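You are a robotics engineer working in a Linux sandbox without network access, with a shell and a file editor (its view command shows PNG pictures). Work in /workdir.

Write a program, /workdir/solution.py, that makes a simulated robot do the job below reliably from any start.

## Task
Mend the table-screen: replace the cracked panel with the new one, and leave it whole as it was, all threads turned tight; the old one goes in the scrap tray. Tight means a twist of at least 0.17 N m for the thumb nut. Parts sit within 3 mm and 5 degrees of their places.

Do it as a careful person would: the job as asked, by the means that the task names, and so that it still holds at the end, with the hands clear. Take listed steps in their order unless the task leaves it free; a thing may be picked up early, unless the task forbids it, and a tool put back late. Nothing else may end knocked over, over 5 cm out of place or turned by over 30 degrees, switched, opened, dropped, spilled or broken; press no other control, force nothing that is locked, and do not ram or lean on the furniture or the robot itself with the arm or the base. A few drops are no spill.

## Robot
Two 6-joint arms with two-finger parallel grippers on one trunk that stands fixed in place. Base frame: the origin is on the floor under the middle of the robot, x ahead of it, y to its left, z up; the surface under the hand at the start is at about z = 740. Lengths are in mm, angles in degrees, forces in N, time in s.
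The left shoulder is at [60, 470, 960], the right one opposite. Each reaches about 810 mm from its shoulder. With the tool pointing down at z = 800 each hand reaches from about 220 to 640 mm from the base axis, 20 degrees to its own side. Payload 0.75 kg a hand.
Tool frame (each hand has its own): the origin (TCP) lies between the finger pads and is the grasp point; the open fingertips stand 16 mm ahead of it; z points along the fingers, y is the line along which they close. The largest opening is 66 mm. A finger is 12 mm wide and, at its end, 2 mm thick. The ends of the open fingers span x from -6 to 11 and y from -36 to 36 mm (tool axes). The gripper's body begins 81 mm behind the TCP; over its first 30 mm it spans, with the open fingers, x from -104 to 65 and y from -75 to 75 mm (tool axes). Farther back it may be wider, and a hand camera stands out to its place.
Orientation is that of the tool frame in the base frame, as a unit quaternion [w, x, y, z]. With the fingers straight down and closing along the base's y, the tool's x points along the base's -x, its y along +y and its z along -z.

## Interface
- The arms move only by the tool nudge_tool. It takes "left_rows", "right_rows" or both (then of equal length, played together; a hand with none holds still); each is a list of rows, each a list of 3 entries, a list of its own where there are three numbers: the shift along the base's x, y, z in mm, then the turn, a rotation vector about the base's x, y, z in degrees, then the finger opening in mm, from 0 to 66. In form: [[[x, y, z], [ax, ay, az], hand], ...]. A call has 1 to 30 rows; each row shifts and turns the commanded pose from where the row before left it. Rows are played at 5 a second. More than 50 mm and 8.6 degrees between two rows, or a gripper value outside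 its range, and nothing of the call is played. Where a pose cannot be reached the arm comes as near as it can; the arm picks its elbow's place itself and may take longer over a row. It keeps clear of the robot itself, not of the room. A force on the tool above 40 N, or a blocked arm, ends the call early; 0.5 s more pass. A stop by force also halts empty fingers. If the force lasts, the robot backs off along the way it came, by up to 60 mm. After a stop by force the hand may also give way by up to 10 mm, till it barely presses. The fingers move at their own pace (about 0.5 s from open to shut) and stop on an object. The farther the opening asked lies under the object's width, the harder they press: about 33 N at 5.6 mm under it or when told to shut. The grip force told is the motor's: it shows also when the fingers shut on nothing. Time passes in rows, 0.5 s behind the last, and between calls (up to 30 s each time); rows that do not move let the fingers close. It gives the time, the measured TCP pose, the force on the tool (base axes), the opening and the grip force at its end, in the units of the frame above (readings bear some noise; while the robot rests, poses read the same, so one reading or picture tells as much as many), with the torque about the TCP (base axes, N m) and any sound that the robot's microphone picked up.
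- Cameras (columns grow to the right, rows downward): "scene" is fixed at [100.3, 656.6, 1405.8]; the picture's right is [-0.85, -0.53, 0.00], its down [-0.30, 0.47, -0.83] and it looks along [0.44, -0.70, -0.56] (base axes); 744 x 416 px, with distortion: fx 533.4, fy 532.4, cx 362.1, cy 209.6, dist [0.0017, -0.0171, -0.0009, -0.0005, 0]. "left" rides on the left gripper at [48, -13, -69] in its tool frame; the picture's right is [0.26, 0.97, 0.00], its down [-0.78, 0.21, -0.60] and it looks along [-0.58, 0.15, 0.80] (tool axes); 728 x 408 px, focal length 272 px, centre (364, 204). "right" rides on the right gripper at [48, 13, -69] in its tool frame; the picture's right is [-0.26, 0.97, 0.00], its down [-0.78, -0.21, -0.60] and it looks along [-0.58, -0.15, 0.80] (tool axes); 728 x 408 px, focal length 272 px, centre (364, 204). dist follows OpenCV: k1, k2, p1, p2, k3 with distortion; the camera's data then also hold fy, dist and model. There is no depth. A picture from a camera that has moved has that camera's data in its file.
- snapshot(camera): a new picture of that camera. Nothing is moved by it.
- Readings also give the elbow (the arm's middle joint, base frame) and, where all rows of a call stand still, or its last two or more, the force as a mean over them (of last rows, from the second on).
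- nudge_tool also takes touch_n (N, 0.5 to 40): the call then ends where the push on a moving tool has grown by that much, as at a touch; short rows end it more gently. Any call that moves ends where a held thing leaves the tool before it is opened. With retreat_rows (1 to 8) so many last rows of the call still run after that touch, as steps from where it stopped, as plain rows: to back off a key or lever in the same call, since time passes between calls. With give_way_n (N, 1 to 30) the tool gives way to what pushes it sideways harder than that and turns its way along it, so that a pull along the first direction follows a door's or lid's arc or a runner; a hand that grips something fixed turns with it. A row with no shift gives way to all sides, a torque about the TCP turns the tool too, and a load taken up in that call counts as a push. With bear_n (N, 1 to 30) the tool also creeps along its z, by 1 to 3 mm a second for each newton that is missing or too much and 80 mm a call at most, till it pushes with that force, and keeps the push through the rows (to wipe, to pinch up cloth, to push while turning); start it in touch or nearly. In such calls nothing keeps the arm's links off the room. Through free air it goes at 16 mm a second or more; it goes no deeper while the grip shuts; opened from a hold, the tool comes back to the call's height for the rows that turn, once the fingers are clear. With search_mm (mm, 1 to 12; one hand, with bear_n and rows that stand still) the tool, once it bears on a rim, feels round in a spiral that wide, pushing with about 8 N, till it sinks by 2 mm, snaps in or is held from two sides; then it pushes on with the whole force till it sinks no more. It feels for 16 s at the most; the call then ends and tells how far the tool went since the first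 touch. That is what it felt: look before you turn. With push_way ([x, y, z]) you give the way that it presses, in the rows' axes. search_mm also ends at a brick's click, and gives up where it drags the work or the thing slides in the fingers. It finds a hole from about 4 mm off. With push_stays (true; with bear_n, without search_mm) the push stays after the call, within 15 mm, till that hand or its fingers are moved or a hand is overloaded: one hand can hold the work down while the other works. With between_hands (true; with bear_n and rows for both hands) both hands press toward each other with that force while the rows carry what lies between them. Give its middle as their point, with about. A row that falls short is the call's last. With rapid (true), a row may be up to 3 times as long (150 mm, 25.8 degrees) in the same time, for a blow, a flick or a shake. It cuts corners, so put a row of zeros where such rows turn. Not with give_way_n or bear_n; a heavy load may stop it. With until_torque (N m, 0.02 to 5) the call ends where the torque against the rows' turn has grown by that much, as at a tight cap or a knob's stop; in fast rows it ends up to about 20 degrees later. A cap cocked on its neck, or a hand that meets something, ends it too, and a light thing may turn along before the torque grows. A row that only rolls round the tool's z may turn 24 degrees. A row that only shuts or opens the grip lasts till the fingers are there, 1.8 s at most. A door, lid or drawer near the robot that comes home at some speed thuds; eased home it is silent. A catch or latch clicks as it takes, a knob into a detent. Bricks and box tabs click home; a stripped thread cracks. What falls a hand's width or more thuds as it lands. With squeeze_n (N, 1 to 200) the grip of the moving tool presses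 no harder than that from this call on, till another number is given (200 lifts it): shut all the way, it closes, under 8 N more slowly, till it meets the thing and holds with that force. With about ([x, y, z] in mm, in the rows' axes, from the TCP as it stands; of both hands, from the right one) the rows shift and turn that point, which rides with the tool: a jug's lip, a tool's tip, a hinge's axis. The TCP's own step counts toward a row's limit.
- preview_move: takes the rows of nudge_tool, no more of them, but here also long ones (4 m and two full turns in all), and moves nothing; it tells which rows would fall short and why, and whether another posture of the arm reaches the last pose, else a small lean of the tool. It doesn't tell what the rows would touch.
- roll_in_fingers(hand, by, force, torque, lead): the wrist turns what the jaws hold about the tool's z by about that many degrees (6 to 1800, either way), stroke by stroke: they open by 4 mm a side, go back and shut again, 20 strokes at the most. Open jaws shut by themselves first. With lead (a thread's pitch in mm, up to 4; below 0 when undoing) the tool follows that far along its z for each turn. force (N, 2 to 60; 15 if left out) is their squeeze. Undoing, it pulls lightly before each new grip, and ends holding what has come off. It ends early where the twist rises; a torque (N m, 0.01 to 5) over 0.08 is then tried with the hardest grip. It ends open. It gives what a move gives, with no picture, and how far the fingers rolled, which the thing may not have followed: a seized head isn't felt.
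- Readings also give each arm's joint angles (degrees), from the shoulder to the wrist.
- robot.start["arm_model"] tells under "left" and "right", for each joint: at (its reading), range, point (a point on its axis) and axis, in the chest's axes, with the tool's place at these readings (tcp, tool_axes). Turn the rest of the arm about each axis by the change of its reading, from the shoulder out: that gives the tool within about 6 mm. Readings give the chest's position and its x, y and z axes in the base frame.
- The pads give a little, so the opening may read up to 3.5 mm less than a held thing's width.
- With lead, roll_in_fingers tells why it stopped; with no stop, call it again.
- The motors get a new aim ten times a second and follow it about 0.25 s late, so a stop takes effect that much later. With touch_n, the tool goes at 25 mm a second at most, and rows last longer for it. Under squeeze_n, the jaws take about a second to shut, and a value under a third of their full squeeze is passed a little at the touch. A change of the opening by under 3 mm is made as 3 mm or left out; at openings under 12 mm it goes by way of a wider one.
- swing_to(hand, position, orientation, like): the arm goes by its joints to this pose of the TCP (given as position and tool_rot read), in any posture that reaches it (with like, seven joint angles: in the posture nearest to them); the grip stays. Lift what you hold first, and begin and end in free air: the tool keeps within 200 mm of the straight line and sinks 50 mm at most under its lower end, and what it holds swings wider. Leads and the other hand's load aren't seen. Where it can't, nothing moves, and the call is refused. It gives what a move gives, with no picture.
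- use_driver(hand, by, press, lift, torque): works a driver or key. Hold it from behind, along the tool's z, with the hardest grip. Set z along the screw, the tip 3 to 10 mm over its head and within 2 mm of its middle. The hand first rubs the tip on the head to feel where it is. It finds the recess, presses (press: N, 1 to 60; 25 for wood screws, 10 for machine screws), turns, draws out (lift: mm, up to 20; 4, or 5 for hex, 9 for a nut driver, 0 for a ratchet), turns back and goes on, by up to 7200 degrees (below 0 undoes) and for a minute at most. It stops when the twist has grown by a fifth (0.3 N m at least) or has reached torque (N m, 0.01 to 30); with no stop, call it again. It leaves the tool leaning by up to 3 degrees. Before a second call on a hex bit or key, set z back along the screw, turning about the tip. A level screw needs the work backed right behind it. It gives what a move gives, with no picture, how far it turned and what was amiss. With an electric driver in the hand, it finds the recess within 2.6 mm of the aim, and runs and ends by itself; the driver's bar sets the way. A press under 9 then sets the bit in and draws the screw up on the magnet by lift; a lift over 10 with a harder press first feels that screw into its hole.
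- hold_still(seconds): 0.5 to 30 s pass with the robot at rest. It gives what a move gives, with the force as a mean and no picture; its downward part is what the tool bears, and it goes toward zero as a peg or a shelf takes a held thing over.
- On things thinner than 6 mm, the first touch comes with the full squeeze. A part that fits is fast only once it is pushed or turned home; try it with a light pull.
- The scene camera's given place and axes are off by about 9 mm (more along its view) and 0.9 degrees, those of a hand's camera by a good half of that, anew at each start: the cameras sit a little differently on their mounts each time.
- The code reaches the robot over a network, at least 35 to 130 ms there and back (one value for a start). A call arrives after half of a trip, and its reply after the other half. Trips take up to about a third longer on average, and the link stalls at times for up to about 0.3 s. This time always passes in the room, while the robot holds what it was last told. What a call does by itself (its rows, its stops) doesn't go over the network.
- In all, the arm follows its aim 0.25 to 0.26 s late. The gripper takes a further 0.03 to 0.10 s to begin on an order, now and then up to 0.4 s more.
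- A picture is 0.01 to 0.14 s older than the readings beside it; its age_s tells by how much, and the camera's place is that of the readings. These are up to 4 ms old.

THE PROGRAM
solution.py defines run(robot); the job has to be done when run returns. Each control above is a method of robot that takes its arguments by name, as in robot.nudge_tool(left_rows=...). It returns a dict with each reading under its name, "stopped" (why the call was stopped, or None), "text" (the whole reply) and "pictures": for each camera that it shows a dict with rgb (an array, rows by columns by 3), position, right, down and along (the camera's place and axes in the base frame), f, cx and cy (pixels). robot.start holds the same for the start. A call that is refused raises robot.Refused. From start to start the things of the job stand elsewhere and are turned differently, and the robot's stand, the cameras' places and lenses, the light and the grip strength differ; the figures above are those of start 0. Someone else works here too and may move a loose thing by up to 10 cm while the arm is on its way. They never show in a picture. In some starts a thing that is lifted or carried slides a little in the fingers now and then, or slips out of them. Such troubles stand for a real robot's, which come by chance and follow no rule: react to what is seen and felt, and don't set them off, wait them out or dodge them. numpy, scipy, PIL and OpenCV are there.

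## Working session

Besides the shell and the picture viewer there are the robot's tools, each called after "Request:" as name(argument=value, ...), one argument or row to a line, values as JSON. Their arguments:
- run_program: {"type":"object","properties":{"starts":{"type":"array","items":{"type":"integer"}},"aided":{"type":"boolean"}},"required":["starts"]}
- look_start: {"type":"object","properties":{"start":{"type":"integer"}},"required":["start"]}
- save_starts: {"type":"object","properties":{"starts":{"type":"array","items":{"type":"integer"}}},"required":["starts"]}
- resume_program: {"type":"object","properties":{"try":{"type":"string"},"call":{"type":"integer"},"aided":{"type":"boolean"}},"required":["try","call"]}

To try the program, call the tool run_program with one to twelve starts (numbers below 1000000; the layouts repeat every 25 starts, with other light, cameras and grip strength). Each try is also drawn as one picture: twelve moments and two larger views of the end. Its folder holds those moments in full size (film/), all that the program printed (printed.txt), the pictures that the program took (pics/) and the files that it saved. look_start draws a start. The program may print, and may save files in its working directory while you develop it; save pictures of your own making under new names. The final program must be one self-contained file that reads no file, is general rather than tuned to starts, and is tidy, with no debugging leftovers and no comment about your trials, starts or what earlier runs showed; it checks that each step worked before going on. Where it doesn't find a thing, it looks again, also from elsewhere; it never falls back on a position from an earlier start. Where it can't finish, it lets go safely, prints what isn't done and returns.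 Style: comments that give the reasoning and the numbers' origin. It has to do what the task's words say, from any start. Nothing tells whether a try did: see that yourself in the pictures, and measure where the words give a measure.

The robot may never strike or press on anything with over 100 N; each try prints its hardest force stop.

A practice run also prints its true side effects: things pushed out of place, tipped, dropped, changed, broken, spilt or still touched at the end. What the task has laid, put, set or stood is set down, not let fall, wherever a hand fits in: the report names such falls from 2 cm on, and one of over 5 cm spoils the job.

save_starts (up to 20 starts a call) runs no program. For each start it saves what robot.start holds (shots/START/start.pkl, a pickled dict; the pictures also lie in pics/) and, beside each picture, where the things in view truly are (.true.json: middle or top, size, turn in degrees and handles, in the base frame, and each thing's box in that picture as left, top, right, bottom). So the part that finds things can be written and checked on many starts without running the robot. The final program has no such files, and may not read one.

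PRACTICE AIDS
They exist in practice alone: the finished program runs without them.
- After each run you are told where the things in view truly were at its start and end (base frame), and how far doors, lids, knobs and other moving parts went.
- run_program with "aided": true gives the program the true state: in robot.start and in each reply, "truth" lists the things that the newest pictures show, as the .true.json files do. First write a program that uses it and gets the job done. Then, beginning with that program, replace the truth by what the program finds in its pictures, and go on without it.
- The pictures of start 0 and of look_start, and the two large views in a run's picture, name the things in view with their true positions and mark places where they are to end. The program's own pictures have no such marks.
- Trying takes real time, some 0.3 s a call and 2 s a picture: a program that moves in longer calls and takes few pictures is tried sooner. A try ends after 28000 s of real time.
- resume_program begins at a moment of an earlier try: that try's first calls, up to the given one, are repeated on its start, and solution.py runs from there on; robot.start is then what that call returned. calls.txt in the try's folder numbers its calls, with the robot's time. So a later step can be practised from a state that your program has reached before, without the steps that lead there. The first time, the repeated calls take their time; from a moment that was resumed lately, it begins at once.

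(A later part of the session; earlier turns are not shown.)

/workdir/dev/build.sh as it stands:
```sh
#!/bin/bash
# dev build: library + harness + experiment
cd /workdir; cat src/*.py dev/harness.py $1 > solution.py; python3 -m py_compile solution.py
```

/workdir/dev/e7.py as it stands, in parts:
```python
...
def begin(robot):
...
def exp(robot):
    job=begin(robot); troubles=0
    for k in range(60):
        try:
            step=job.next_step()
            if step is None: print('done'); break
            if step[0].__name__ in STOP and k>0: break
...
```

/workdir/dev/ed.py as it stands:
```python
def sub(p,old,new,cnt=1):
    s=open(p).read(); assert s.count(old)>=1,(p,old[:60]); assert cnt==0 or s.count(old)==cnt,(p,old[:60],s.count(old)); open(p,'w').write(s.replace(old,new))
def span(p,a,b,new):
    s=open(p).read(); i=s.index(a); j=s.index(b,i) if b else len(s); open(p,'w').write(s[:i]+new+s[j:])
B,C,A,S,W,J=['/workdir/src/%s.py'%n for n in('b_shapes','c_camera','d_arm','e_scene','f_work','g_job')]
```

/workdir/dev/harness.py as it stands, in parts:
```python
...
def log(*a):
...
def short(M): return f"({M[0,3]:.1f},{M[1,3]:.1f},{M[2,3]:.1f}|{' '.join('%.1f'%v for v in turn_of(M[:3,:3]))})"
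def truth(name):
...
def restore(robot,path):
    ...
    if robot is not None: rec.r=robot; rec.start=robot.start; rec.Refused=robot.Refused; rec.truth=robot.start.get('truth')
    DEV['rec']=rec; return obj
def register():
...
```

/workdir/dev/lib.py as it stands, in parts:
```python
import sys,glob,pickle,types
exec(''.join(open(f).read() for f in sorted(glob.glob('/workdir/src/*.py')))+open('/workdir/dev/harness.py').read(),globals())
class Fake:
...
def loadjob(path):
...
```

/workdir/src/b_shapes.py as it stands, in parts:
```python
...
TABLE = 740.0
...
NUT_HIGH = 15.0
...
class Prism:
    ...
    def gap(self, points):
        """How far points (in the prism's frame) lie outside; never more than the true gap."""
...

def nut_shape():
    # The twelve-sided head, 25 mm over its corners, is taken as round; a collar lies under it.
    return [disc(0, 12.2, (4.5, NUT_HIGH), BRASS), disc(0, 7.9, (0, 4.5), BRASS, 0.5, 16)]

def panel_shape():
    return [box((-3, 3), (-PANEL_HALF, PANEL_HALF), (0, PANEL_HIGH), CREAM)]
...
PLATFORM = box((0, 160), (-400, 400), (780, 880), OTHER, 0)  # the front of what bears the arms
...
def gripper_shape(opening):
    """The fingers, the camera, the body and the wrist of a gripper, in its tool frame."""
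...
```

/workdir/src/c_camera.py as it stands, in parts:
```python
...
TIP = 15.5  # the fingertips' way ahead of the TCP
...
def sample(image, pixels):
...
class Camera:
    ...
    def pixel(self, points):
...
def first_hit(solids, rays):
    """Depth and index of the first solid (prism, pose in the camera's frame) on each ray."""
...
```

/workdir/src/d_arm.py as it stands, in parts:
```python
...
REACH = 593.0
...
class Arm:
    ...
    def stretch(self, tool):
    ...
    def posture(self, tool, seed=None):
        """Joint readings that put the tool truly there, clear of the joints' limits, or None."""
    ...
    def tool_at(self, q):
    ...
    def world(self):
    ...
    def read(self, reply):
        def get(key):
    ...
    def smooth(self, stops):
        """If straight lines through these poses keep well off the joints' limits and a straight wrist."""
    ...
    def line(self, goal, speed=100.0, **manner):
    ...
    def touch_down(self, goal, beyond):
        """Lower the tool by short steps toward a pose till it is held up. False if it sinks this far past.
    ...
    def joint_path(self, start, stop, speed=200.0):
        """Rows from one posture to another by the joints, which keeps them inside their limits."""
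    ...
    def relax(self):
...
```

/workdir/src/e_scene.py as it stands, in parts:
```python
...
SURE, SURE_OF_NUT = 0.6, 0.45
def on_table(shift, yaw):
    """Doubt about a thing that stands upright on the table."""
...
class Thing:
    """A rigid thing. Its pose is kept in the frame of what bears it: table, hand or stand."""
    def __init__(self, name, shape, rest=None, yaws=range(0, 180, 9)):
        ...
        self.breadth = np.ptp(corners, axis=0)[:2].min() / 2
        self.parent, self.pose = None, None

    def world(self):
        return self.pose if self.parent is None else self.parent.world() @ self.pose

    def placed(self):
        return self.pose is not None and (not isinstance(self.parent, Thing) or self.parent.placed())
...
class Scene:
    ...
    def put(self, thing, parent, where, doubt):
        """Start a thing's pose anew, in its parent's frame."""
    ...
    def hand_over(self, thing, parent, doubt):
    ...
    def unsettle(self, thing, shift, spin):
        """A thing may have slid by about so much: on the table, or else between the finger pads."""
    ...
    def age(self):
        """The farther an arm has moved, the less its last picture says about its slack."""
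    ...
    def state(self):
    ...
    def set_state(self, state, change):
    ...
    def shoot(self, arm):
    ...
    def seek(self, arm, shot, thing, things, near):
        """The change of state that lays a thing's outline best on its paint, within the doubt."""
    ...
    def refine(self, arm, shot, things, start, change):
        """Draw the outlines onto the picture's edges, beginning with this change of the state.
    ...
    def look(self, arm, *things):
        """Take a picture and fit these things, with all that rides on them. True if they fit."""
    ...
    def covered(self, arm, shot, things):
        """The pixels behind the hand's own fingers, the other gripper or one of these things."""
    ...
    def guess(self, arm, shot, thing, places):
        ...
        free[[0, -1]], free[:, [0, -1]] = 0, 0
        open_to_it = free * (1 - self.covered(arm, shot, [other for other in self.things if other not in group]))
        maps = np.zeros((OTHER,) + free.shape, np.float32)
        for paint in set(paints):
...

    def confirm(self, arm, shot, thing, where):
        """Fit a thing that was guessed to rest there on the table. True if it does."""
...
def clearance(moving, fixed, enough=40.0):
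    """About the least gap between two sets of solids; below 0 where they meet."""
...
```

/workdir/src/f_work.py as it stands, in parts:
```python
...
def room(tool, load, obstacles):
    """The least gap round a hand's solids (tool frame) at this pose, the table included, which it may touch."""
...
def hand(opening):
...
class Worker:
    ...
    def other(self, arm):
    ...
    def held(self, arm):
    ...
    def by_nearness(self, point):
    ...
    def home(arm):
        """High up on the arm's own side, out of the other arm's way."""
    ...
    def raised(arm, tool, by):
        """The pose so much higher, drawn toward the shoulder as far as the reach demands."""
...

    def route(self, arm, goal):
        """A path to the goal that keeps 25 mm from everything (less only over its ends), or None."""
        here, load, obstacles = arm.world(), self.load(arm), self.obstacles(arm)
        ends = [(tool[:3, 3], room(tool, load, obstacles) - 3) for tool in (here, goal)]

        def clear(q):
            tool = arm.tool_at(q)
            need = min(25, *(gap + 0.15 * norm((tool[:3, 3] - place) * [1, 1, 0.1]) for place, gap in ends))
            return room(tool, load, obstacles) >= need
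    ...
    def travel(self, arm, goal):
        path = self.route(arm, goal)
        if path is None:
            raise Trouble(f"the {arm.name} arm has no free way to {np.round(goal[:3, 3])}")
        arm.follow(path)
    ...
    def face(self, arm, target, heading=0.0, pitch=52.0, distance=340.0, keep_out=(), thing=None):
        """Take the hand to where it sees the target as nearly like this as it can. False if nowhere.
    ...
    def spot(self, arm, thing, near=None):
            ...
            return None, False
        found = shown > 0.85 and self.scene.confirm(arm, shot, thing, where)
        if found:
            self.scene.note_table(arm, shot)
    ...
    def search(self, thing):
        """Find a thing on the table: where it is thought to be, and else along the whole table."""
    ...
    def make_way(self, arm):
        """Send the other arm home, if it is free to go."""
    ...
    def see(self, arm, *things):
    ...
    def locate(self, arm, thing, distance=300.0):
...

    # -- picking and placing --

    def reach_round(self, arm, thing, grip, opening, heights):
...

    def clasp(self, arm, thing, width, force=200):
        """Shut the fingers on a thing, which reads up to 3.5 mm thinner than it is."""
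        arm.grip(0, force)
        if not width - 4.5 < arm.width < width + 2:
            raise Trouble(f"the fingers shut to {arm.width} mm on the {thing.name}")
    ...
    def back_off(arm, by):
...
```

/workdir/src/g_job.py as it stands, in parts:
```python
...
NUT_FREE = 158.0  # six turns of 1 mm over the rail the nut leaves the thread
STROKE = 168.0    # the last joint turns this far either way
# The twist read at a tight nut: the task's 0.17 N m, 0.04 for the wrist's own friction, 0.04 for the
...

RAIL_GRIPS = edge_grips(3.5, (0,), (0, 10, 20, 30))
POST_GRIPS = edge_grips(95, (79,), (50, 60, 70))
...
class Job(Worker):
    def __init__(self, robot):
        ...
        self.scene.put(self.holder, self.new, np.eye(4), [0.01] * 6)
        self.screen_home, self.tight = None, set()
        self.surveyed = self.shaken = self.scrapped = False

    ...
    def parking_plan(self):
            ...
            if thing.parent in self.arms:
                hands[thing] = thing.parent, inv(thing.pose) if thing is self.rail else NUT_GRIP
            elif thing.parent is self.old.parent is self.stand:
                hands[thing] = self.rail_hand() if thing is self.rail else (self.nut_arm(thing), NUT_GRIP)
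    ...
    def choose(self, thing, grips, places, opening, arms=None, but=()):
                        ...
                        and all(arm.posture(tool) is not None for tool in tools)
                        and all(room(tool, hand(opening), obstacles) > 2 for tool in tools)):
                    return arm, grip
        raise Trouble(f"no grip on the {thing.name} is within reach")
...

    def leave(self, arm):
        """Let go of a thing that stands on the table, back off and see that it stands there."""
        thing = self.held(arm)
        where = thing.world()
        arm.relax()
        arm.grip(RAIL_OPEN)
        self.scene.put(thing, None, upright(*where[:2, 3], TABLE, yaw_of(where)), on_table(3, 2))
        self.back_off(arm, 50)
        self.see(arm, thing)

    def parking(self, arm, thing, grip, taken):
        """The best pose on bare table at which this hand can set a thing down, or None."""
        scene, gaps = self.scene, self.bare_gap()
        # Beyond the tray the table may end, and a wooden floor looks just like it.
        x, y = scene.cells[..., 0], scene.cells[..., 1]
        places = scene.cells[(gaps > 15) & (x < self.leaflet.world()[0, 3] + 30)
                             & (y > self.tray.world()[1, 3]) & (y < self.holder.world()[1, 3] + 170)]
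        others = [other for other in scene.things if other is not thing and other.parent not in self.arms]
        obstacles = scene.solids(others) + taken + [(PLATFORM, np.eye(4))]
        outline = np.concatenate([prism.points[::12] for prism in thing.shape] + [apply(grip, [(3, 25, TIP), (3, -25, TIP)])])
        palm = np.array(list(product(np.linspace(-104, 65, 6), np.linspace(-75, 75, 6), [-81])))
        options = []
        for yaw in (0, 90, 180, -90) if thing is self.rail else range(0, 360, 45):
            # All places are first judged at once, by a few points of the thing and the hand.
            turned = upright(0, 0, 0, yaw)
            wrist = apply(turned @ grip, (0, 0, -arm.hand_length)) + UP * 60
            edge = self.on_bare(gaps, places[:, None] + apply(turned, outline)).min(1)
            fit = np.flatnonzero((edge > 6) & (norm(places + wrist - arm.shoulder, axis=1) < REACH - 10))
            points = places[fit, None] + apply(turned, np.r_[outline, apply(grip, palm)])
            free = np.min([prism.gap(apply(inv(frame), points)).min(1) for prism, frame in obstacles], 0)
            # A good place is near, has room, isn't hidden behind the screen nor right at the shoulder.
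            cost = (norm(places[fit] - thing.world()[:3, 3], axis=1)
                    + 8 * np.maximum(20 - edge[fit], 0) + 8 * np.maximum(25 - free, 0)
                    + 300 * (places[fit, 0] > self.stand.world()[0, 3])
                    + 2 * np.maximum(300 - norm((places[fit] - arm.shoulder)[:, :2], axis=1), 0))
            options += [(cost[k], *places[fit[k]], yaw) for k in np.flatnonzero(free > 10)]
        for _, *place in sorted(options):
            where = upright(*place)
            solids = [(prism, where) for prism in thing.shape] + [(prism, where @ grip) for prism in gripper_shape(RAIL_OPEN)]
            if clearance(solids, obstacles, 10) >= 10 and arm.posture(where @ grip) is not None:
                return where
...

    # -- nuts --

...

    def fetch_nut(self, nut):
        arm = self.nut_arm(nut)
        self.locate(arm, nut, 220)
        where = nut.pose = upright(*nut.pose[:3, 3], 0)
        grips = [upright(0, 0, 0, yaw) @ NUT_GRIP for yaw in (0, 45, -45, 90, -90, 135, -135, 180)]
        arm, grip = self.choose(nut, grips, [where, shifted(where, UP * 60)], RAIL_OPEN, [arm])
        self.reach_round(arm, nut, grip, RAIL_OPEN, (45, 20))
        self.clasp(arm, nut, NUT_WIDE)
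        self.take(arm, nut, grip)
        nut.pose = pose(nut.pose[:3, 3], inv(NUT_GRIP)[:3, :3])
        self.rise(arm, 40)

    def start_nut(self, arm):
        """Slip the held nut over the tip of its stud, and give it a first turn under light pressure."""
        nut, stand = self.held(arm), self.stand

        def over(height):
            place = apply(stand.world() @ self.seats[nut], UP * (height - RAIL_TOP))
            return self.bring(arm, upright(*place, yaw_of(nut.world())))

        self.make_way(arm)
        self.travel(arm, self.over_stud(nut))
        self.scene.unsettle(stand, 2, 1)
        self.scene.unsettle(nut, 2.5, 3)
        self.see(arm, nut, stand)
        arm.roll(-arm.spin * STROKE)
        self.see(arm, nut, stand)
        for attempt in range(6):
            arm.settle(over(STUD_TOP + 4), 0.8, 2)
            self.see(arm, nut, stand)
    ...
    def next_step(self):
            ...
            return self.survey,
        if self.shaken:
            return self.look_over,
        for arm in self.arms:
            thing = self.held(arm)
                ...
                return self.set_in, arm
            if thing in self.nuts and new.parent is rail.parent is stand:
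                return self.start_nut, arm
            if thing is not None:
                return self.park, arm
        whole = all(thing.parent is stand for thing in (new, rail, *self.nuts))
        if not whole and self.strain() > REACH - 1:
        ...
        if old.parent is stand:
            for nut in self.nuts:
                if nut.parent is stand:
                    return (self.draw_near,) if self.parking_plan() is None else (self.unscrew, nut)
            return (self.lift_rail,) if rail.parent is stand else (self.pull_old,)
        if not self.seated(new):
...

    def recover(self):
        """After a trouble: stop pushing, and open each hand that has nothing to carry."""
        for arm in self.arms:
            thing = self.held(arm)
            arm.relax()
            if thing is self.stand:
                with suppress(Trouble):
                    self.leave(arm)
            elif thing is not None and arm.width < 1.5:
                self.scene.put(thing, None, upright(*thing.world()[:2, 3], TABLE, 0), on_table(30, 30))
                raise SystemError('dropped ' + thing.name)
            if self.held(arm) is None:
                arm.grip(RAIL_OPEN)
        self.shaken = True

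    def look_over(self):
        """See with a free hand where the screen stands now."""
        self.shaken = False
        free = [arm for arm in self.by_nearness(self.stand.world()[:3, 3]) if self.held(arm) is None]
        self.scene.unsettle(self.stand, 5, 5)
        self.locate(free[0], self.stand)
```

View /tmp/g.png

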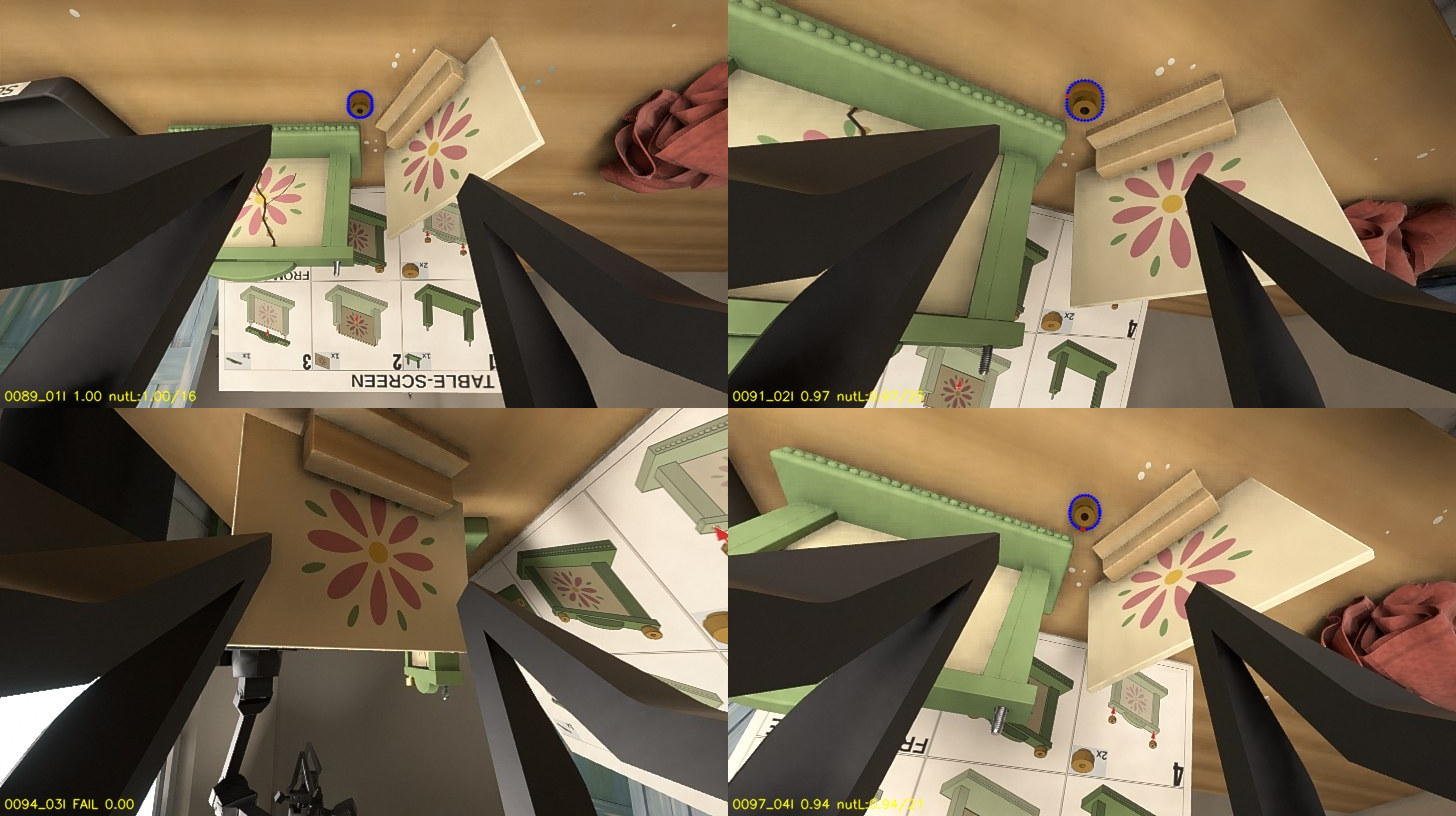

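```bash
cd /workdir; cp -r src /workdir/dev/src_037; cat > /tmp/ed1.py <<'EOF'
exec(open('/workdir/dev/ed.py').read())
sub(B,'''def nut_shape():
''','''HEAD = np.array([0, 0, 9.75])  # the middle of a nut's head


def nut_shape():
''')
sub(B,'''def panel_shape():''','''def resting(shape, axes):
    """The pose of a shape that is turned so and lies on the plane z = 0, over the origin."""
    corners = np.concatenate([prism.corners for prism in shape]) @ axes.T
    return pose((*-(corners.min(0) + corners.max(0))[:2] / 2, -corners[:, 2].min()), axes)


# A nut comes to rest upright, upside down, on the rim of its head, or on both collar and rim.
NUT_LIES = [resting(nut_shape(), turn(UP * yaw) @ turn([0, tilt, 0]))
            for tilt, yaw in [(0, 0), (180, 0), *product((90, 46), range(0, 360, 20))]]


def panel_shape():''')
sub(S,'''        self.parent, self.pose = None, None

''','''        self.parent, self.pose = None, None
        self.fallen = False  # it may lie any way up
        self.shelves = []    # low things on which it may come to lie

''')
sub(S,'''    def placed(self):''','''    def lowest(self):
        return min(apply(self.world(), prism.corners)[:, 2].min() for prism in self.shape)

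    def placed(self):''')
sub(S,'''        open_to_it = free * (1 - self.covered(arm, shot, [other for other in self.things if other not in group]))
''','''        others = [other for other in self.things if other not in group + thing.shelves]
        open_to_it = free * (1 - self.covered(arm, shot, others))
''')
sub(S,'''    def confirm(self, arm, shot, thing, where):''','''    def shelved(self, arm, thing, where):
        """A thing that seems to lie in or behind a low one lies on it, so much nearer to the camera."""
        eye, middle = inv(arm.world() @ arm.camera.mount), apply(where, thing.middle)
        solids = [(prism, eye @ shifted(frame, UP * thing.middle[2])) for prism, frame in self.solids(thing.shelves)]
        depth = min(1.0, first_hit(solids, apply(eye, [middle]))[0][0])
        return shifted(where, (1 - depth) * (inv(eye)[:3, 3] - middle))

    def rate_lies(self, arm, shot, nut):
        """How well a picture bears out each way in which a nut may lie there, and the poses that fit best."""
        self.age()
        place, marks, poses, bores = (*apply(nut.world(), nut.middle)[:2], nut.lowest()), [], [], []
        circle = apply(pose(), turn(np.outer(range(0, 360, 30), UP)) @ [1, 0, 0])
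        for lie in NUT_LIES:
            self.put(nut, None, shifted(lie, place), [0.01] * 6)
            self.unsettle(nut, 5, 6)
            start = self.state()
            marks.append(self.refine(arm, shot, [nut], start, self.seek(arm, shot, nut, [nut], False))[0])
            poses.append(nut.pose)
            # Upright or upside down, the outline is the head's. But the dark bore ends 5 or 10 mm over its middle.
            view = inv(arm.world() @ arm.camera.mount) @ nut.pose @ pose(UP * NUT_HIGH * (lie[2, 2] > 0))
            inner, outer = (sample(shot.rgb.sum(2), arm.camera.pixel(apply(view, radius * circle))).mean()
                            for radius in (1.7, 4.5))
            bores.append(np.log((outer + 10) / (inner + 10)))
            self.set_state(start, np.zeros(len(self.cov)))
        log('  lies', np.array(marks), np.array(bores[:2]))
        marks[np.argmin(bores[:2])] -= np.ptp(bores[:2])
        return np.maximum(marks, 0), poses

    def confirm(self, arm, shot, thing, where):''')
sub(W,'''        found = shown > 0.85 and self.scene.confirm(arm, shot, thing, where)
''','''        where = self.scene.shelved(arm, thing, where)
        lies = NUT_LIES[1::3] if thing.fallen else [np.eye(4)]
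        found = shown > 0.85 and any(self.scene.confirm(arm, shot, thing, where @ lie) for lie in lies)
''')
sub(W,'''    # -- picking and placing --
''','''    def study(self, nut):
        """See from close by and from three sides how a fallen nut lies."""
        scene, marks, views = self.scene, 0, 0
        for heading, pitch in ((-45, 50), (45, 50), (0, 65)):
            target = apply(nut.world(), nut.middle)
            for arm in self.by_nearness(target):
                if self.make_way(arm) and self.face(arm, target, heading, pitch, 150, thing=nut):
                    shot = scene.shoot(arm)
                    more, poses = scene.rate_lies(arm, shot, nut)
                    marks, views = marks + more, views + 1
                    scene.put(nut, None, poses[marks.argmax()], [0.01] * 6)
                    scene.unsettle(nut, 3, 5)
                    scene.fit(arm, shot, [nut])
                    log('lie', marks.argmax(), np.sort(marks)[-4:], np.argsort(marks)[-4:], truth('thumb nut'))
                    break
        if np.max(marks) <= SURE_OF_NUT * views:
            raise Trouble(f"the {nut.name} isn't seen well enough to tell how it lies")

    # -- picking and placing --
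''')
sub(W,'''    def clasp(self, arm, thing, width, force=200):
        """Shut the fingers on a thing, which reads up to 3.5 mm thinner than it is."""
        arm.grip(0, force)
        if not width - 4.5 < arm.width < width + 2:''','''    def clasp(self, arm, thing, width, force=200):
        """Shut the fingers on a thing, which reads up to 3.5 mm thinner than it is."""
        arm.grip(0, force)
        if not np.min(width) - 4.5 < arm.width < np.max(width) + 2:''')
sub(J,'''RAIL_GRIPS = edge''','''def nut_grips(nut):
    """Grips on a nut as it lies, in groups by how far the fingers are off its axis.

    The last group takes a nut that lies on its rim by the faces, only to bring it into the open.
    """
    where, groups = nut.world(), {}
    axis = where[:3, 2]
    heading = np.degrees(np.arctan2(axis[1], axis[0]))
    yaws = range(0, 360, 30) if tilt_of(where) < 20 else heading + np.add.outer((0, 20, -20), range(0, 360, 90)).ravel()
    for yaw, lean in product(sorted(yaws, key=lambda yaw: abs(wrap(yaw))), range(-LEAN, LEAN + 1, 10)):
        # The fingertips go 4 mm past the middle of the head, but stay 3 mm over what it lies on.
        tool = pose(apply(where, HEAD), turn(UP * yaw) @ turn([0, lean, 0]) @ DOWN) @ pose(4 * UP - FINGERTIP)
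        tool = shifted(tool, UP * max(0, nut.lowest() + 3 - apply(tool, [(-2, 0, TIP), (9, 0, TIP)])[:, 2].min()))
        across, off = abs(tool[:3, 1] @ axis), np.degrees(np.arccos(np.clip(-tool[:3, 2] @ axis, -1, 1)))
        if off < 3 and axis[2] > 0.99:
            groups.setdefault(0, []).append(upright(0, 0, 0, yaw - yaw_of(where)) @ NUT_GRIP)
        elif across < 0.4 or across > 0.9:
            groups.setdefault(round(off / 10 + 3 * across + 20 * (across > 0.9)), []).append(inv(where) @ tool)
    return [groups[key] for key in sorted(groups)]


RAIL_GRIPS = edge''')
sub(J,'''STROKE = 168.0 ''','''LEAN = 40         # leaning so far over a nut, the gripper's body is still 8 mm clear of the table
STROKE = 168.0 ''')
sub(J,'''        self.screen_home, self.tight = None, set()
''','''        for nut in self.nuts:
            nut.shelves = [self.stand, self.holder]
        self.screen_home, self.tight = None, set()
''')
sub(J,'''                hands[thing] = thing.parent, inv(thing.pose) if thing is self.rail else NUT_GRIP
''','''                hands[thing] = thing.parent, inv(thing.pose)
''')
sub(J,'''                        and all(room(tool, hand(opening), obstacles) > 2 for tool in tools)):''',
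'''                        and all(room(tool, hand(opening), obstacles) > 2
                                for tool in tools + [tools[0] @ pose(-UP * 45)])):''')
span(J,'''    def leave(self, arm):''','''    # -- nuts --''','''    def leave(self, arm):
        """Let go of a thing that stands on the table, back off and see that it stands there."""
        thing = self.held(arm)
        where = thing.world()
        arm.relax()
        arm.grip(RAIL_OPEN)
        self.scene.put(thing, None, upright(*where[:2, 3], TABLE, yaw_of(where)), on_table(3, 2))
        self.back_off(arm, 50)
        if not thing.fallen:
            self.see(arm, thing)

    @staticmethod
    def lie_for(thing, grip):
        """How a thing is to be set down: upright, or a fallen nut as nearly so as the hand can lean."""
        if not thing.fallen:
            return np.eye(4)
        turns = {lean: turn([0, lean, 0]) @ DOWN @ grip[:3, :3].T for lean in range(-LEAN, LEAN + 1, 2)}
        return resting(thing.shape, turns[max(turns, key=lambda lean: turns[lean][2, 2] - abs(lean) / 1e4)])

    def regrips(self, arm, nut, where):
        """If a nut that this hand sets down so can be taken on from there, by a better grip."""
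        if where[2, 2] > np.cos(35 * RAD):
            return arm is self.nut_arm(nut) or self.nut_arm(nut).stretch(pose(where[:3, 3] + UP * 80, DOWN)) < REACH - 10
        lying = Thing(nut.name, nut.shape)
        lying.pose = where
        with suppress(Trouble):
            return self.choose(nut, sum(nut_grips(lying)[:2], []), [where], NUT_OPEN)
        return False

    def parking(self, arm, thing, grip, taken):
        """The best pose on bare table at which this hand can set a thing down, or None."""
        scene, gaps, lie = self.scene, self.bare_gap(), self.lie_for(thing, grip)
        # Beyond the tray the table may end, and a wooden floor looks just like it.
        x, y = scene.cells[..., 0], scene.cells[..., 1]
        places = scene.cells[(gaps > 15) & (x < self.leaflet.world()[0, 3] + 30)
                             & (y > self.tray.world()[1, 3]) & (y < self.holder.world()[1, 3] + 170)]
        others = [other for other in scene.things if other is not thing and other.parent not in self.arms]
        obstacles = scene.solids(others) + taken + [(PLATFORM, np.eye(4))]
        outline = np.concatenate([prism.points[::12] for prism in thing.shape] + [apply(grip, [(3, 25, TIP), (3, -25, TIP)])])
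        palm = np.array(list(product(np.linspace(-104, 65, 6), np.linspace(-75, 75, 6), [-81])))
        options = []
        for yaw in (0, 90, 180, -90) if thing is self.rail else range(0, 360, 45):
            # All places are first judged at once, by a few points of the thing and the hand.
            turned = upright(0, 0, 0, yaw) @ lie
            wrist = apply(turned @ grip, (0, 0, -arm.hand_length)) + UP * 60
            edge = self.on_bare(gaps, places[:, None] + apply(turned, outline)).min(1)
            fit = np.flatnonzero((edge > 6) & (norm(places + wrist - arm.shoulder, axis=1) < REACH - 10))
            points = places[fit, None] + apply(turned, np.r_[outline, apply(grip, palm)])
            free = np.min([prism.gap(apply(inv(frame), points)).min(1) for prism, frame in obstacles], 0)
            # A good place is near, has room, isn't hidden behind the screen nor right at the shoulder.
            cost = (norm(places[fit] - thing.world()[:3, 3], axis=1)
                    + 8 * np.maximum(20 - edge[fit], 0) + 8 * np.maximum(25 - free, 0)
                    + 300 * (places[fit, 0] > self.stand.world()[0, 3])
                    + 2 * np.maximum(300 - norm((places[fit] - arm.shoulder)[:, :2], axis=1), 0))
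            options += [(cost[k], *places[fit[k]], yaw) for k in np.flatnonzero(free > 10)]
        for _, *place in sorted(options):
            where = upright(*place) @ lie
            solids = [(prism, where) for prism in thing.shape] + [(prism, where @ grip) for prism in gripper_shape(RAIL_OPEN)]
            if (clearance(solids, obstacles, 10) >= 10 and arm.smooth([shifted(where @ grip, UP * 45), where @ grip])
                    and (thing is self.rail or self.regrips(arm, thing, where))):
                return where
        return None

    def park(self, arm):
        thing = self.held(arm)
        if thing in self.nuts and not thing.fallen:
            thing.pose = pose(thing.pose[:3, 3], inv(NUT_GRIP)[:3, :3])  # a round thing has no turn of its own
        plan = self.parking_plan()
        if plan is None:
            raise Trouble(f"there is no bare place for the {thing.name}")
        where = plan[thing]
        log('park at', short(where))
        self.travel(arm, shifted(self.bring(arm, where), UP * 45))
        arm.line(shifted(self.bring(arm, where), UP * (12 if thing in self.nuts else 20)), 60)
        touched = arm.touch_down(self.bring(arm, where), 10)
        log('touch at', short(thing.world()))
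        # It may have slid in the fingers, by as much as they overlap it, and so touch that much sooner.
        if not touched or thing.lowest() > TABLE + (10 if thing in self.nuts else 22):
            self.scene.bare[norm(self.scene.cells - where[:3, 3], axis=2) < 60] = 0
            self.rise(arm, 55)
            raise Trouble(f"there is no bare table under the {thing.name}")
        thing.fallen = where[2, 2] < np.cos(15 * RAD)
        self.leave(arm)

''')
span(J,'''    def fetch_nut(self, nut):''','''    def start_nut(''','''    def fetch_nut(self, nut):
        """Pick a nut up, straight from above if it stands upright and in the open.

        Else it is taken with the hand leaning one way and parked with it leaning the other way,
        which turns it by up to 80 degrees each time.
        """
        arms = [self.nut_arm(nut), self.other(self.nut_arm(nut))]
        self.locate(arms[0], nut, 220)
        if nut.fallen:
            self.study(nut)
        places = [nut.world(), shifted(nut.world(), UP * 60)]
        for grips, opening in product(nut_grips(nut), (RAIL_OPEN, NUT_OPEN)):
            with suppress(Trouble):
                arm, grip = self.choose(nut, grips, places, opening, arms)
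                break
        else:
            raise Trouble(f"no grip on the {nut.name} is within reach")
        log('grip', arm.name, opening, short(nut.world() @ grip), 'off', np.degrees(np.arccos(-grip[2, 2])))
        self.reach_round(arm, nut, grip, opening, (45, 20))
        self.clasp(arm, nut, (NUT_HIGH, NUT_WIDE) if nut.fallen else NUT_WIDE)
        # The pads turn it square to themselves: they lie on its rim, or else on its faces.
        axis = grip[2, :3] * ([0, 1, 0] if arm.width < 19 and abs(grip[2, 1]) > 0.1 else [1, 0, 1])
        head = apply(inv(arm.world()) @ nut.world(), HEAD) * [1, 0, 1]
        axes = DOWN @ Rotation.align_vectors([DOWN @ axis], [UP])[0].as_matrix()
        self.scene.put(nut, arm, pose(head, axes) @ pose(-HEAD), [1, 1, 1, 1, 1, 1])
        nut.fallen = grip[2, 2] > -0.999
        self.rise(arm, 40)

''')
sub(J,'''            if thing in self.nuts and new.parent is rail.parent is stand:
                return self.start_nut, arm
            if thing is not None:
                return self.park, arm
''','''            if (thing in self.nuts and new.parent is rail.parent is stand and not thing.fallen
                    and arm.stretch(self.over_stud(thing)) < REACH + 3):
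                return self.start_nut, arm
            if thing is not None:
                return self.park, arm
        for nut in self.nuts:
            if nut.fallen:
                return self.fetch_nut, nut
''')
sub(J,'''        if self.shaken:
            return self.look_over,
''','''        if self.shaken:
            return self.look_over,
''')
span(J,'''    def recover(self):''',None,'''    def recover(self):
        """After a trouble: stop pushing, and open each hand that has nothing to carry."""
        for arm in self.arms:
            thing = self.held(arm)
            arm.relax()
            if thing is self.stand:
                with suppress(Trouble):
                    self.leave(arm)
            elif thing is not None and arm.width < 1.5:
                self.dropped = thing
                self.scene.hand_over(thing, None, [0.01] * 6)
            if self.held(arm) is None:
                arm.grip(RAIL_OPEN)
        self.shaken = True

    def look_over(self):
        """See with a free hand where the screen stands now, and where a thing that slipped has gone."""
        scene, stand, thing = self.scene, self.stand, self.dropped
        arm = next(arm for arm in self.by_nearness(stand.world()[:3, 3]) if self.held(arm) is None)
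        self.shaken, self.dropped = False, None
        if thing is not None:
            below = upright(*thing.world()[:2, 3], TABLE, yaw_of(thing.world())) @ thing.rest
            over_seat, thing.pose = norm(self.miss(thing, self.seats[thing])[3:5]) < 8, None
        scene.unsettle(stand, 5, 5)
        self.locate(arm, stand)
        if thing is None:
            return
        # Over its seat, it may have slid back down the studs or the grooves.
        if over_seat:
            scene.put(thing, stand, self.seats[thing], [0.3, 0.3, 0.3, 0.4, 0.4, 4])
            if scene.look(arm, stand) and scene.shares[thing] > SURE:
                return
        scene.put(thing, None, below, on_table(30, 30))
        thing.fallen = thing in self.nuts
        if not thing.fallen and thing is not self.old:
            self.search(thing)
''')
sub(J,"self.screen_home, self.tight = None, set()","self.screen_home, self.dropped, self.tight = None, None, set()")
EOF
python3 /tmp/ed1.py
python3 - <<'EOF'
exec(open('/workdir/dev/ed.py').read())
sub('/workdir/dev/harness.py','''    DEV['rec']=rec; return obj''','''    if hasattr(obj,'nuts') and not hasattr(obj,'dropped'):
        obj.dropped=None
        for t in obj.scene.things: t.fallen=False; t.shelves=[obj.stand,obj.holder] if t in obj.nuts else []
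    DEV['rec']=rec; return obj''')
sub('/workdir/dev/e7.py','''    job=begin(robot); troubles=0
''','''    job=begin(robot); troubles=0
    if robot.start.get('time',0)>0 and 't.pkl' in open('/workdir/dev/resume.txt').read():
        for arm in job.arms: arm.read(robot.start) if arm.name+'_position' in robot.start else None
        job.recover()
''')
EOF
echo "unscrew" > dev/stop.txt; dev/build.sh dev/e7.py
```

```text
(no output)
```

Request:
resume_program(
  try="runs/037_start16",
  call=85,
  aided=true,
)

```text
start 16: the program ran to its end; ended at 369 s after 44 calls; force stops 0; side effects: screen nut0 is still touched; picture: runs/040_start16/film.png
truly, at the start (base frame, mm): new panel middle [374.0, 177.0, 807.0], turned -30.0 degrees; crest rail middle [440.0, -5.0, 894.0], turned -90.0 degrees; thumb nut middle [440.0, 83.0, 899.0], turned -90.0 degrees; thumb nut middle [440.0, -93.0, 899.0], turned -90.0 degrees; cracked panel middle [440.0, -5.0, 819.0], turned -90.0 degrees; scrap tray top [462.0, -238.0, 744.0], turned -82.0 degrees; slotted holder middle [374.0, 177.0, 755.0], turned -30.0 degrees; table screen stand middle [440.0, -5.0, 822.0], turned -90.0 degrees; scrap tray middle [462.0, -238.0, 755.0], turned -82.0 degrees; table screen leaflet middle [620.0, 100.0, 873.0], turned -87.0 degrees
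truly, at the end (base frame, mm): new panel middle [374.0, 177.0, 807.0], turned -30.0 degrees; crest rail middle [442.0, -3.0, 894.0], turned -89.0 degrees; thumb nut middle [373.0, 106.0, 785.0], turned 143.0 degrees; thumb nut middle [444.0, -91.0, 899.0], turned -89.0 degrees; cracked panel middle [442.0, -3.0, 819.0], turned -89.0 degrees; scrap tray top [462.0, -238.0, 744.0], turned -82.0 degrees; slotted holder middle [374.0, 177.0, 755.0], turned -30.0 degrees; table screen stand middle [442.0, -3.0, 822.0], turned -89.0 degrees; table screen leaflet middle [620.0, 100.0, 873.0], turned -87.0 degrees; scrap tray middle [462.0, -238.0, 755.0], turned -82.0 degrees; red t-shirt middle [383.0, 500.0, 770.0], its own corners (two of the hem, then the upper outer ends) [[306.0, 521.0, 742.0], [372.0, 471.0, 745.0], [371.0, 414.0, 741.0], [328.0, 589.0, 741.0]], the middle of its top edge [482.0, 475.0, 749.0], 18% lying open
TROUBLE the left arm has no free way to [300.  -3. 811.]
TROUBLE the left arm has no free way to [300.  -3. 811.]
TROUBLE the left arm has no free way to [300.  -3. 811.]
TROUBLE the left arm has no free way to [300.  -3. 811.]
TROUBLE the left arm has no free way to [300.  -3. 811.]
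```

```bash
cd /workdir; d=$(ls -d runs/* | tail -1); cut -c1-330 $d/log.txt | head -120
```

```text
[89 220s] CHECKPOINT 89
[89 220s] STEP look_over
[92 229s]   fit r 0.99 screen:1.00/61 rail:1.00/42 nutR:1.00/10 old:0.97/25 s0.7 screen(441.3,-8.8,740.1|0.1 -0.0 0.7)
[92 229s] CHECKPOINT 92
[92 229s] STEP fetch_nut left thumb nut
[95 239s]   fit l 1.00 nutL:1.00/25 s2.1 nutL(372.8,100.4,739.8|-0.0 0.0 -12.9)
[97 243s]   lies [0.97 1.   0.91 0.8  0.8  0.62 0.47 0.73 0.84 0.89 0.92 0.92 0.78 0.71 0.55 0.59 0.64 0.77 0.86 0.95 0.6  0.59 0.72 0.8  0.86 0.95 0.91 0.88 0.94 0.94 0.88 0.86 0.96 0.82 0.68 0.65 0.54 0.58] [-0.01  1.39]
[97 243s]   fit l 1.00 nutL:1.00/18 s0.2 nutL(375.3,101.2,754.8|-0.4 180.0 0.0)
[97 243s] lie 1 [0.95 0.95 0.96 1.  ] [25 19 32  1] [([372.0, 106.0, 747.0], 151.0, 180), ([444.0, -91.0, 899.0], -89.0, 0)]
[99 257s]   lies [0.99 1.   0.69 0.76 0.89 0.86 0.68 0.74 0.57 0.41 0.59 0.7  0.83 0.9  0.91 0.68 0.65 0.52 0.53 0.62 0.62 0.42 0.52 0.52 0.52 0.52 0.7  0.75 0.87 0.84 0.87 0.96 0.93 0.84 0.76 0.75 0.68 0.72] [0.   1.56]
[99 257s]   fit l 1.00 nutL:1.00/24 s0.2 nutL(374.3,100.4,754.8|-2.1 -180.0 -0.0)
[99 257s] lie 1 [1.81 1.82 1.89 2.  ] [28 31 32  1] [([372.0, 106.0, 747.0], 151.0, 180), ([444.0, -91.0, 899.0], -89.0, 0)]
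[101 270s]   lies [0.92 0.92 0.6  0.6  0.6  0.68 0.5  0.49 0.43 0.54 0.57 0.62 0.53 0.74 0.71 0.62 0.57 0.53 0.66 0.54 0.53 0.55 0.45 0.59 0.54 0.63 0.75 0.8  0.67 0.7  0.77 0.77 0.71 0.77 0.84 0.77 0.6  0.61] [0.6  1.61]
[101 270s]   fit l 0.92 nutL:0.92/25 s0.3 nutL(374.3,100.5,754.9|0.6 -180.0 -0.0)
[101 270s] lie 1 [2.52 2.59 2.6  2.92] [30 32 31  1] [([372.0, 106.0, 747.0], 151.0, 180), ([444.0, -91.0, 899.0], -89.0, 0)]
[101 270s] grip left 44 (365.6,95.4,756.0|-154.8 -41.5 -56.3) off 139.99966140344415
[104 288s]   fit l 0.97 nutL:0.97/35 s0.6 nutL(374.5,100.1,754.9|1.3 -180.0 -0.0)
[106 291s]   fit l 0.94 nutL:0.94/35 s0.3 nutL(374.6,100.4,754.9|-3.5 180.0 0.0)
[109 297s] CHECKPOINT 109
[109 297s] STEP park left
[109 297s] park at (300.0,-2.2,754.6|76.6 76.6 -64.3)
[109 297s] TROUBLE the left arm has no free way to [300.  -3. 811.]
[109 297s] CHECKPOINT 109t
[112 312s] CHECKPOINT 112
[112 312s] STEP look_over
[114 316s]   fit r 0.99 screen:1.00/32 rail:0.99/53 nutR:0.94/19 old:1.00/14 s1.0 screen(442.4,-9.1,740.5|0.0 0.0 0.8)
[114 316s] CHECKPOINT 114
[114 316s] STEP park left
[114 316s] park at (300.0,-2.2,754.6|76.6 76.6 -64.3)
[114 316s] TROUBLE the left arm has no free way to [300.  -3. 811.]
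[114 316s] CHECKPOINT 114t
[117 331s] CHECKPOINT 117
[117 331s] STEP look_over
[119 332s]   fit r 0.97 screen:0.99/32 rail:0.97/57 nutR:0.97/19 old:0.95/15 s2.1 screen(442.0,-8.6,739.8|0.1 0.0 0.9)
[119 332s] CHECKPOINT 119
[119 332s] STEP park left
[119 332s] park at (300.0,-2.2,754.6|76.6 76.6 -64.3)
[119 332s] TROUBLE the left arm has no free way to [300.  -3. 811.]
[119 332s] CHECKPOINT 119t
[122 348s] CHECKPOINT 122
[122 348s] STEP look_over
[124 349s]   fit r 0.98 screen:1.00/32 rail:0.97/55 nutR:0.97/19 old:0.95/14 s0.2 screen(442.3,-8.5,739.8|0.1 -0.0 0.9)
[124 349s] CHECKPOINT 124
[124 349s] STEP park left
[124 349s] park at (300.0,-2.2,754.6|76.6 76.6 -64.3)
[124 349s] TROUBLE the left arm has no free way to [300.  -3. 811.]
[124 349s] CHECKPOINT 124t
[127 367s] CHECKPOINT 127
[127 367s] STEP look_over
[129 369s]   fit r 0.99 screen:1.00/34 rail:1.00/45 nutR:0.93/16 old:1.00/14 s0.3 screen(442.2,-8.7,739.7|0.1 0.0 0.9)
[129 369s] CHECKPOINT 129
[129 369s] STEP park left
[129 369s] park at (300.0,-2.2,754.6|76.6 76.6 -64.3)
[129 369s] TROUBLE the left arm has no free way to [300.  -3. 811.]
[129 369s] CHECKPOINT 129t
[129 369s] EST screen(442.2,-8.7,739.7|0.1 0.0 0.9) new(376.0,171.4,747.9|0.0 -0.0 60.2) tray(464.8,-242.4,739.9|-0.0 -0.0 7.6)
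```

```bash
cd /workdir; cat > /tmp/t.py <<'EOF'
exec(open('/workdir/dev/lib.py').read())
log=lambda *a: print(*a)
job=loadjob('runs/040_start16/ck_109.pkl'); arm=job.arms[0]; nut=job.nuts[0]
t=time.time(); plan=job.parking_plan(); print(time.time()-t)
goal=shifted(job.bring(arm,plan[nut]),UP*45)
print(arm.q, arm.posture(goal), arm.limits.T, short(goal), goal[:3,2], arm.hand_length)
load,obs=job.load(arm),job.obstacles(arm)
print(room(arm.world(),load,obs),room(goal,load,obs))
for name,t in (('here',arm.world()),('goal',goal)):
  for st in ([],[shifted(t,(-50,0,0))],[t@pose(-UP*50)]):
    for by in (0,60,170):
        way=st+[job.raised(arm,(st or [t])[0],by)]*(by>0)
        print(name,len(st),by,[ (None if arm.posture(s) is None else arm.posture(s).round(), round(room(s,load,obs))) for s in way])
EOF
OMP_NUM_THREADS=1 python3 /tmp/t.py
```

```text
11.042041778564453
[ 66.38  43.88  85.38 -47.    66.8  -57.79] [ 55.37  32.64 103.97  64.68  24.65 -93.45] [[-175. -104.    2. -175. -105. -175.]
 [ 175.   70.  178.  175.  126.  175.]] (300.0,-2.7,810.6|104.1 104.1 -37.9) [-0.   -0.64 -0.77] 199.82252125323606
14.156124603515764 10.088080965794916
here 0 0 []
here 0 60 [(array([ 66.,  37.,  85., -45.,  72., -63.]), 18)]
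here 0 170 [(array([ 66.,  28.,  77., -43.,  85., -74.]), 40)]
here 1 0 [(array([ 72.,  41.,  91., -46.,  68., -52.]), -36)]
here 1 60 [(array([ 72.,  41.,  91., -46.,  68., -52.]), -36), (array([ 72.,  34.,  90., -44.,  73., -58.]), -10)]
here 1 170 [(array([ 72.,  41.,  91., -46.,  68., -52.]), -36), (array([ 72.,  25.,  83., -42.,  86., -68.]), 40)]
here 1 0 [(array([ 70.,  40.,  84., -44.,  73., -59.]), -7)]
here 1 60 [(array([ 70.,  40.,  84., -44.,  73., -59.]), -7), (array([ 70.,  34.,  81., -43.,  79., -65.]), 19)]
here 1 170 [(array([ 70.,  40.,  84., -44.,  73., -59.]), -7), (array([ 70.,  28.,  71., -42.,  92., -76.]), 40)]
goal 0 0 []
goal 0 60 [(array([ 55.,  25., 103.,  49.,  29., -76.]), 37)]
goal 0 170 [(array([ 55.,  15.,  95.,  31.,  43., -54.]), 40)]
goal 1 0 [(array([ 61.,  29., 111.,  74.,  20., -99.]), 10)]
goal 1 60 [(array([ 61.,  29., 111.,  74.,  20., -99.]), 10), (array([ 61.,  21., 109.,  51.,  24., -75.]), 15)]
goal 1 170 [(array([ 61.,  29., 111.,  74.,  20., -99.]), 10), (array([ 61.,  11., 101.,  28.,  38., -49.]), 40)]
goal 1 0 [(array([ 53.,  24., 110.,  60.,  27., -90.]), 12)]
goal 1 60 [(array([ 53.,  24., 110.,  60.,  27., -90.]), 12), (array([ 53.,  17., 107.,  45.,  33., -73.]), 40)]
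goal 1 170 [(array([ 53.,  24., 110.,  60.,  27., -90.]), 12), (array([ 53.,   9.,  96.,  30.,  48., -54.]), 40)]
```

```bash
cd /workdir; cat >> /tmp/t.py <<'EOF'
a=arm.posture(job.raised(arm,arm.world(),170)); b=arm.posture(job.raised(arm,goal,170)); h=arm.posture(job.home(arm))
for s,e in ((arm.q,a),(a,b),(b,arm.posture(goal)),(a,h),(h,b)):
    print([round(room(arm.tool_at(q),load,obs)) for q in arm.joint_path(s,e)])
EOF
sed -i 's/^for name,t in (.*/for name,t in ():/' /tmp/t.py; OMP_NUM_THREADS=1 python3 /tmp/t.py
```

```text
11.086991786956787
[ 66.38  43.88  85.38 -47.    66.8  -57.79] [ 55.37  32.64 103.97  64.68  24.65 -93.45] [[-175. -104.    2. -175. -105. -175.]
 [ 175.   70.  178.  175.  126.  175.]] (300.0,-2.7,810.6|104.1 104.1 -37.9) [-0.   -0.64 -0.77] 199.82252125323606
14.156124603515764 10.088080965794916
[14, 13, 27, 33, 40, 40, 40]
[40, 40, 40, 40, 40, 40, 40, 40, 40, 40, 40, 40, 40, 40, 40]
[40, 40, 40, 40, 29, 17, 12, 10]
[40, 40, 40, 40, 40, 40, 40, 40, 40, 40, 40, 40, 40, 40, 40, 40, 40, 40, 40, 40, 40, 40, 40]
[40, 40, 40, 40, 40, 40, 40, 40, 40, 40, 40, 40, 40, 40, 40]
```

```bash
cd /workdir; cat > /tmp/ed1.py <<'EOF'
exec(open('/workdir/dev/ed.py').read())
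sub(W,'''    def route(self, arm, goal):
        """A path to the goal that keeps 25 mm from everything (less only over its ends), or None."""''','''    def route(self, arm, goal, spare=25.0):
        """A path to the goal that keeps so far from everything (less only over its ends), or None."""''')
sub(W,'''        ends = [(tool[:3, 3], room(tool, load, obstacles) - 3) for tool in (here, goal)]
''','''        ends = [(tool[:3, 3], min(room(tool, load, obstacles), spare) - 3) for tool in (here, goal)]
''')
sub(W,"need = min(25, *(gap","need = min(spare, *(gap")
sub(W,'''        path = self.route(arm, goal)
        if path is None:
            raise''','''        path = self.route(arm, goal) or self.route(arm, goal, 8)
        if path is None:
            raise''')
EOF
python3 /tmp/ed1.py; dev/build.sh dev/e7.py;  echo /workdir/runs/040_start16/ck_109.pkl > dev/resume.txt; head -3 runs/040_start16/calls.txt; tail -2 runs/040_start16/calls.txt
```

```text
1 1.7 s swing_to
2 3.2 s nudge_tool
3 3.3 s snapshot
128 368.6 s nudge_tool
129 368.8 s snapshot
```

Request:
resume_program(
  try="runs/040_start16",
  call=109,
  aided=true,
)

```text
start 16: the program ran to its end; ended at 449 s after 44 calls; force stops 0; side effects: none; picture: runs/041_start16/film.png
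truly, at the start (base frame, mm): new panel middle [374.0, 177.0, 807.0], turned -30.0 degrees; crest rail middle [440.0, -5.0, 894.0], turned -90.0 degrees; thumb nut middle [440.0, 83.0, 899.0], turned -90.0 degrees; thumb nut middle [440.0, -93.0, 899.0], turned -90.0 degrees; cracked panel middle [440.0, -5.0, 819.0], turned -90.0 degrees; scrap tray top [462.0, -238.0, 744.0], turned -82.0 degrees; slotted holder middle [374.0, 177.0, 755.0], turned -30.0 degrees; table screen stand middle [440.0, -5.0, 822.0], turned -90.0 degrees; scrap tray middle [462.0, -238.0, 755.0], turned -82.0 degrees; table screen leaflet middle [620.0, 100.0, 873.0], turned -87.0 degrees
truly, at the end (base frame, mm): new panel middle [374.0, 177.0, 807.0], turned -30.0 degrees; crest rail middle [442.0, -3.0, 894.0], turned -89.0 degrees; thumb nut middle [301.0, 16.0, 747.0], turned -22.0 degrees; thumb nut middle [444.0, -91.0, 899.0], turned -89.0 degrees; cracked panel middle [442.0, -3.0, 819.0], turned -89.0 degrees; scrap tray top [462.0, -238.0, 744.0], turned -82.0 degrees; table screen stand middle [442.0, -3.0, 822.0], turned -89.0 degrees; slotted holder middle [374.0, 177.0, 755.0], turned -30.0 degrees; scrap tray middle [462.0, -238.0, 755.0], turned -82.0 degrees; table screen leaflet middle [620.0, 100.0, 873.0], turned -87.0 degrees; red t-shirt middle [383.0, 500.0, 770.0], its own corners (two of the hem, then the upper outer ends) [[306.0, 521.0, 742.0], [372.0, 471.0, 745.0], [371.0, 414.0, 741.0], [328.0, 589.0, 741.0]], the middle of its top edge [482.0, 475.0, 749.0], 18% lying open
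```

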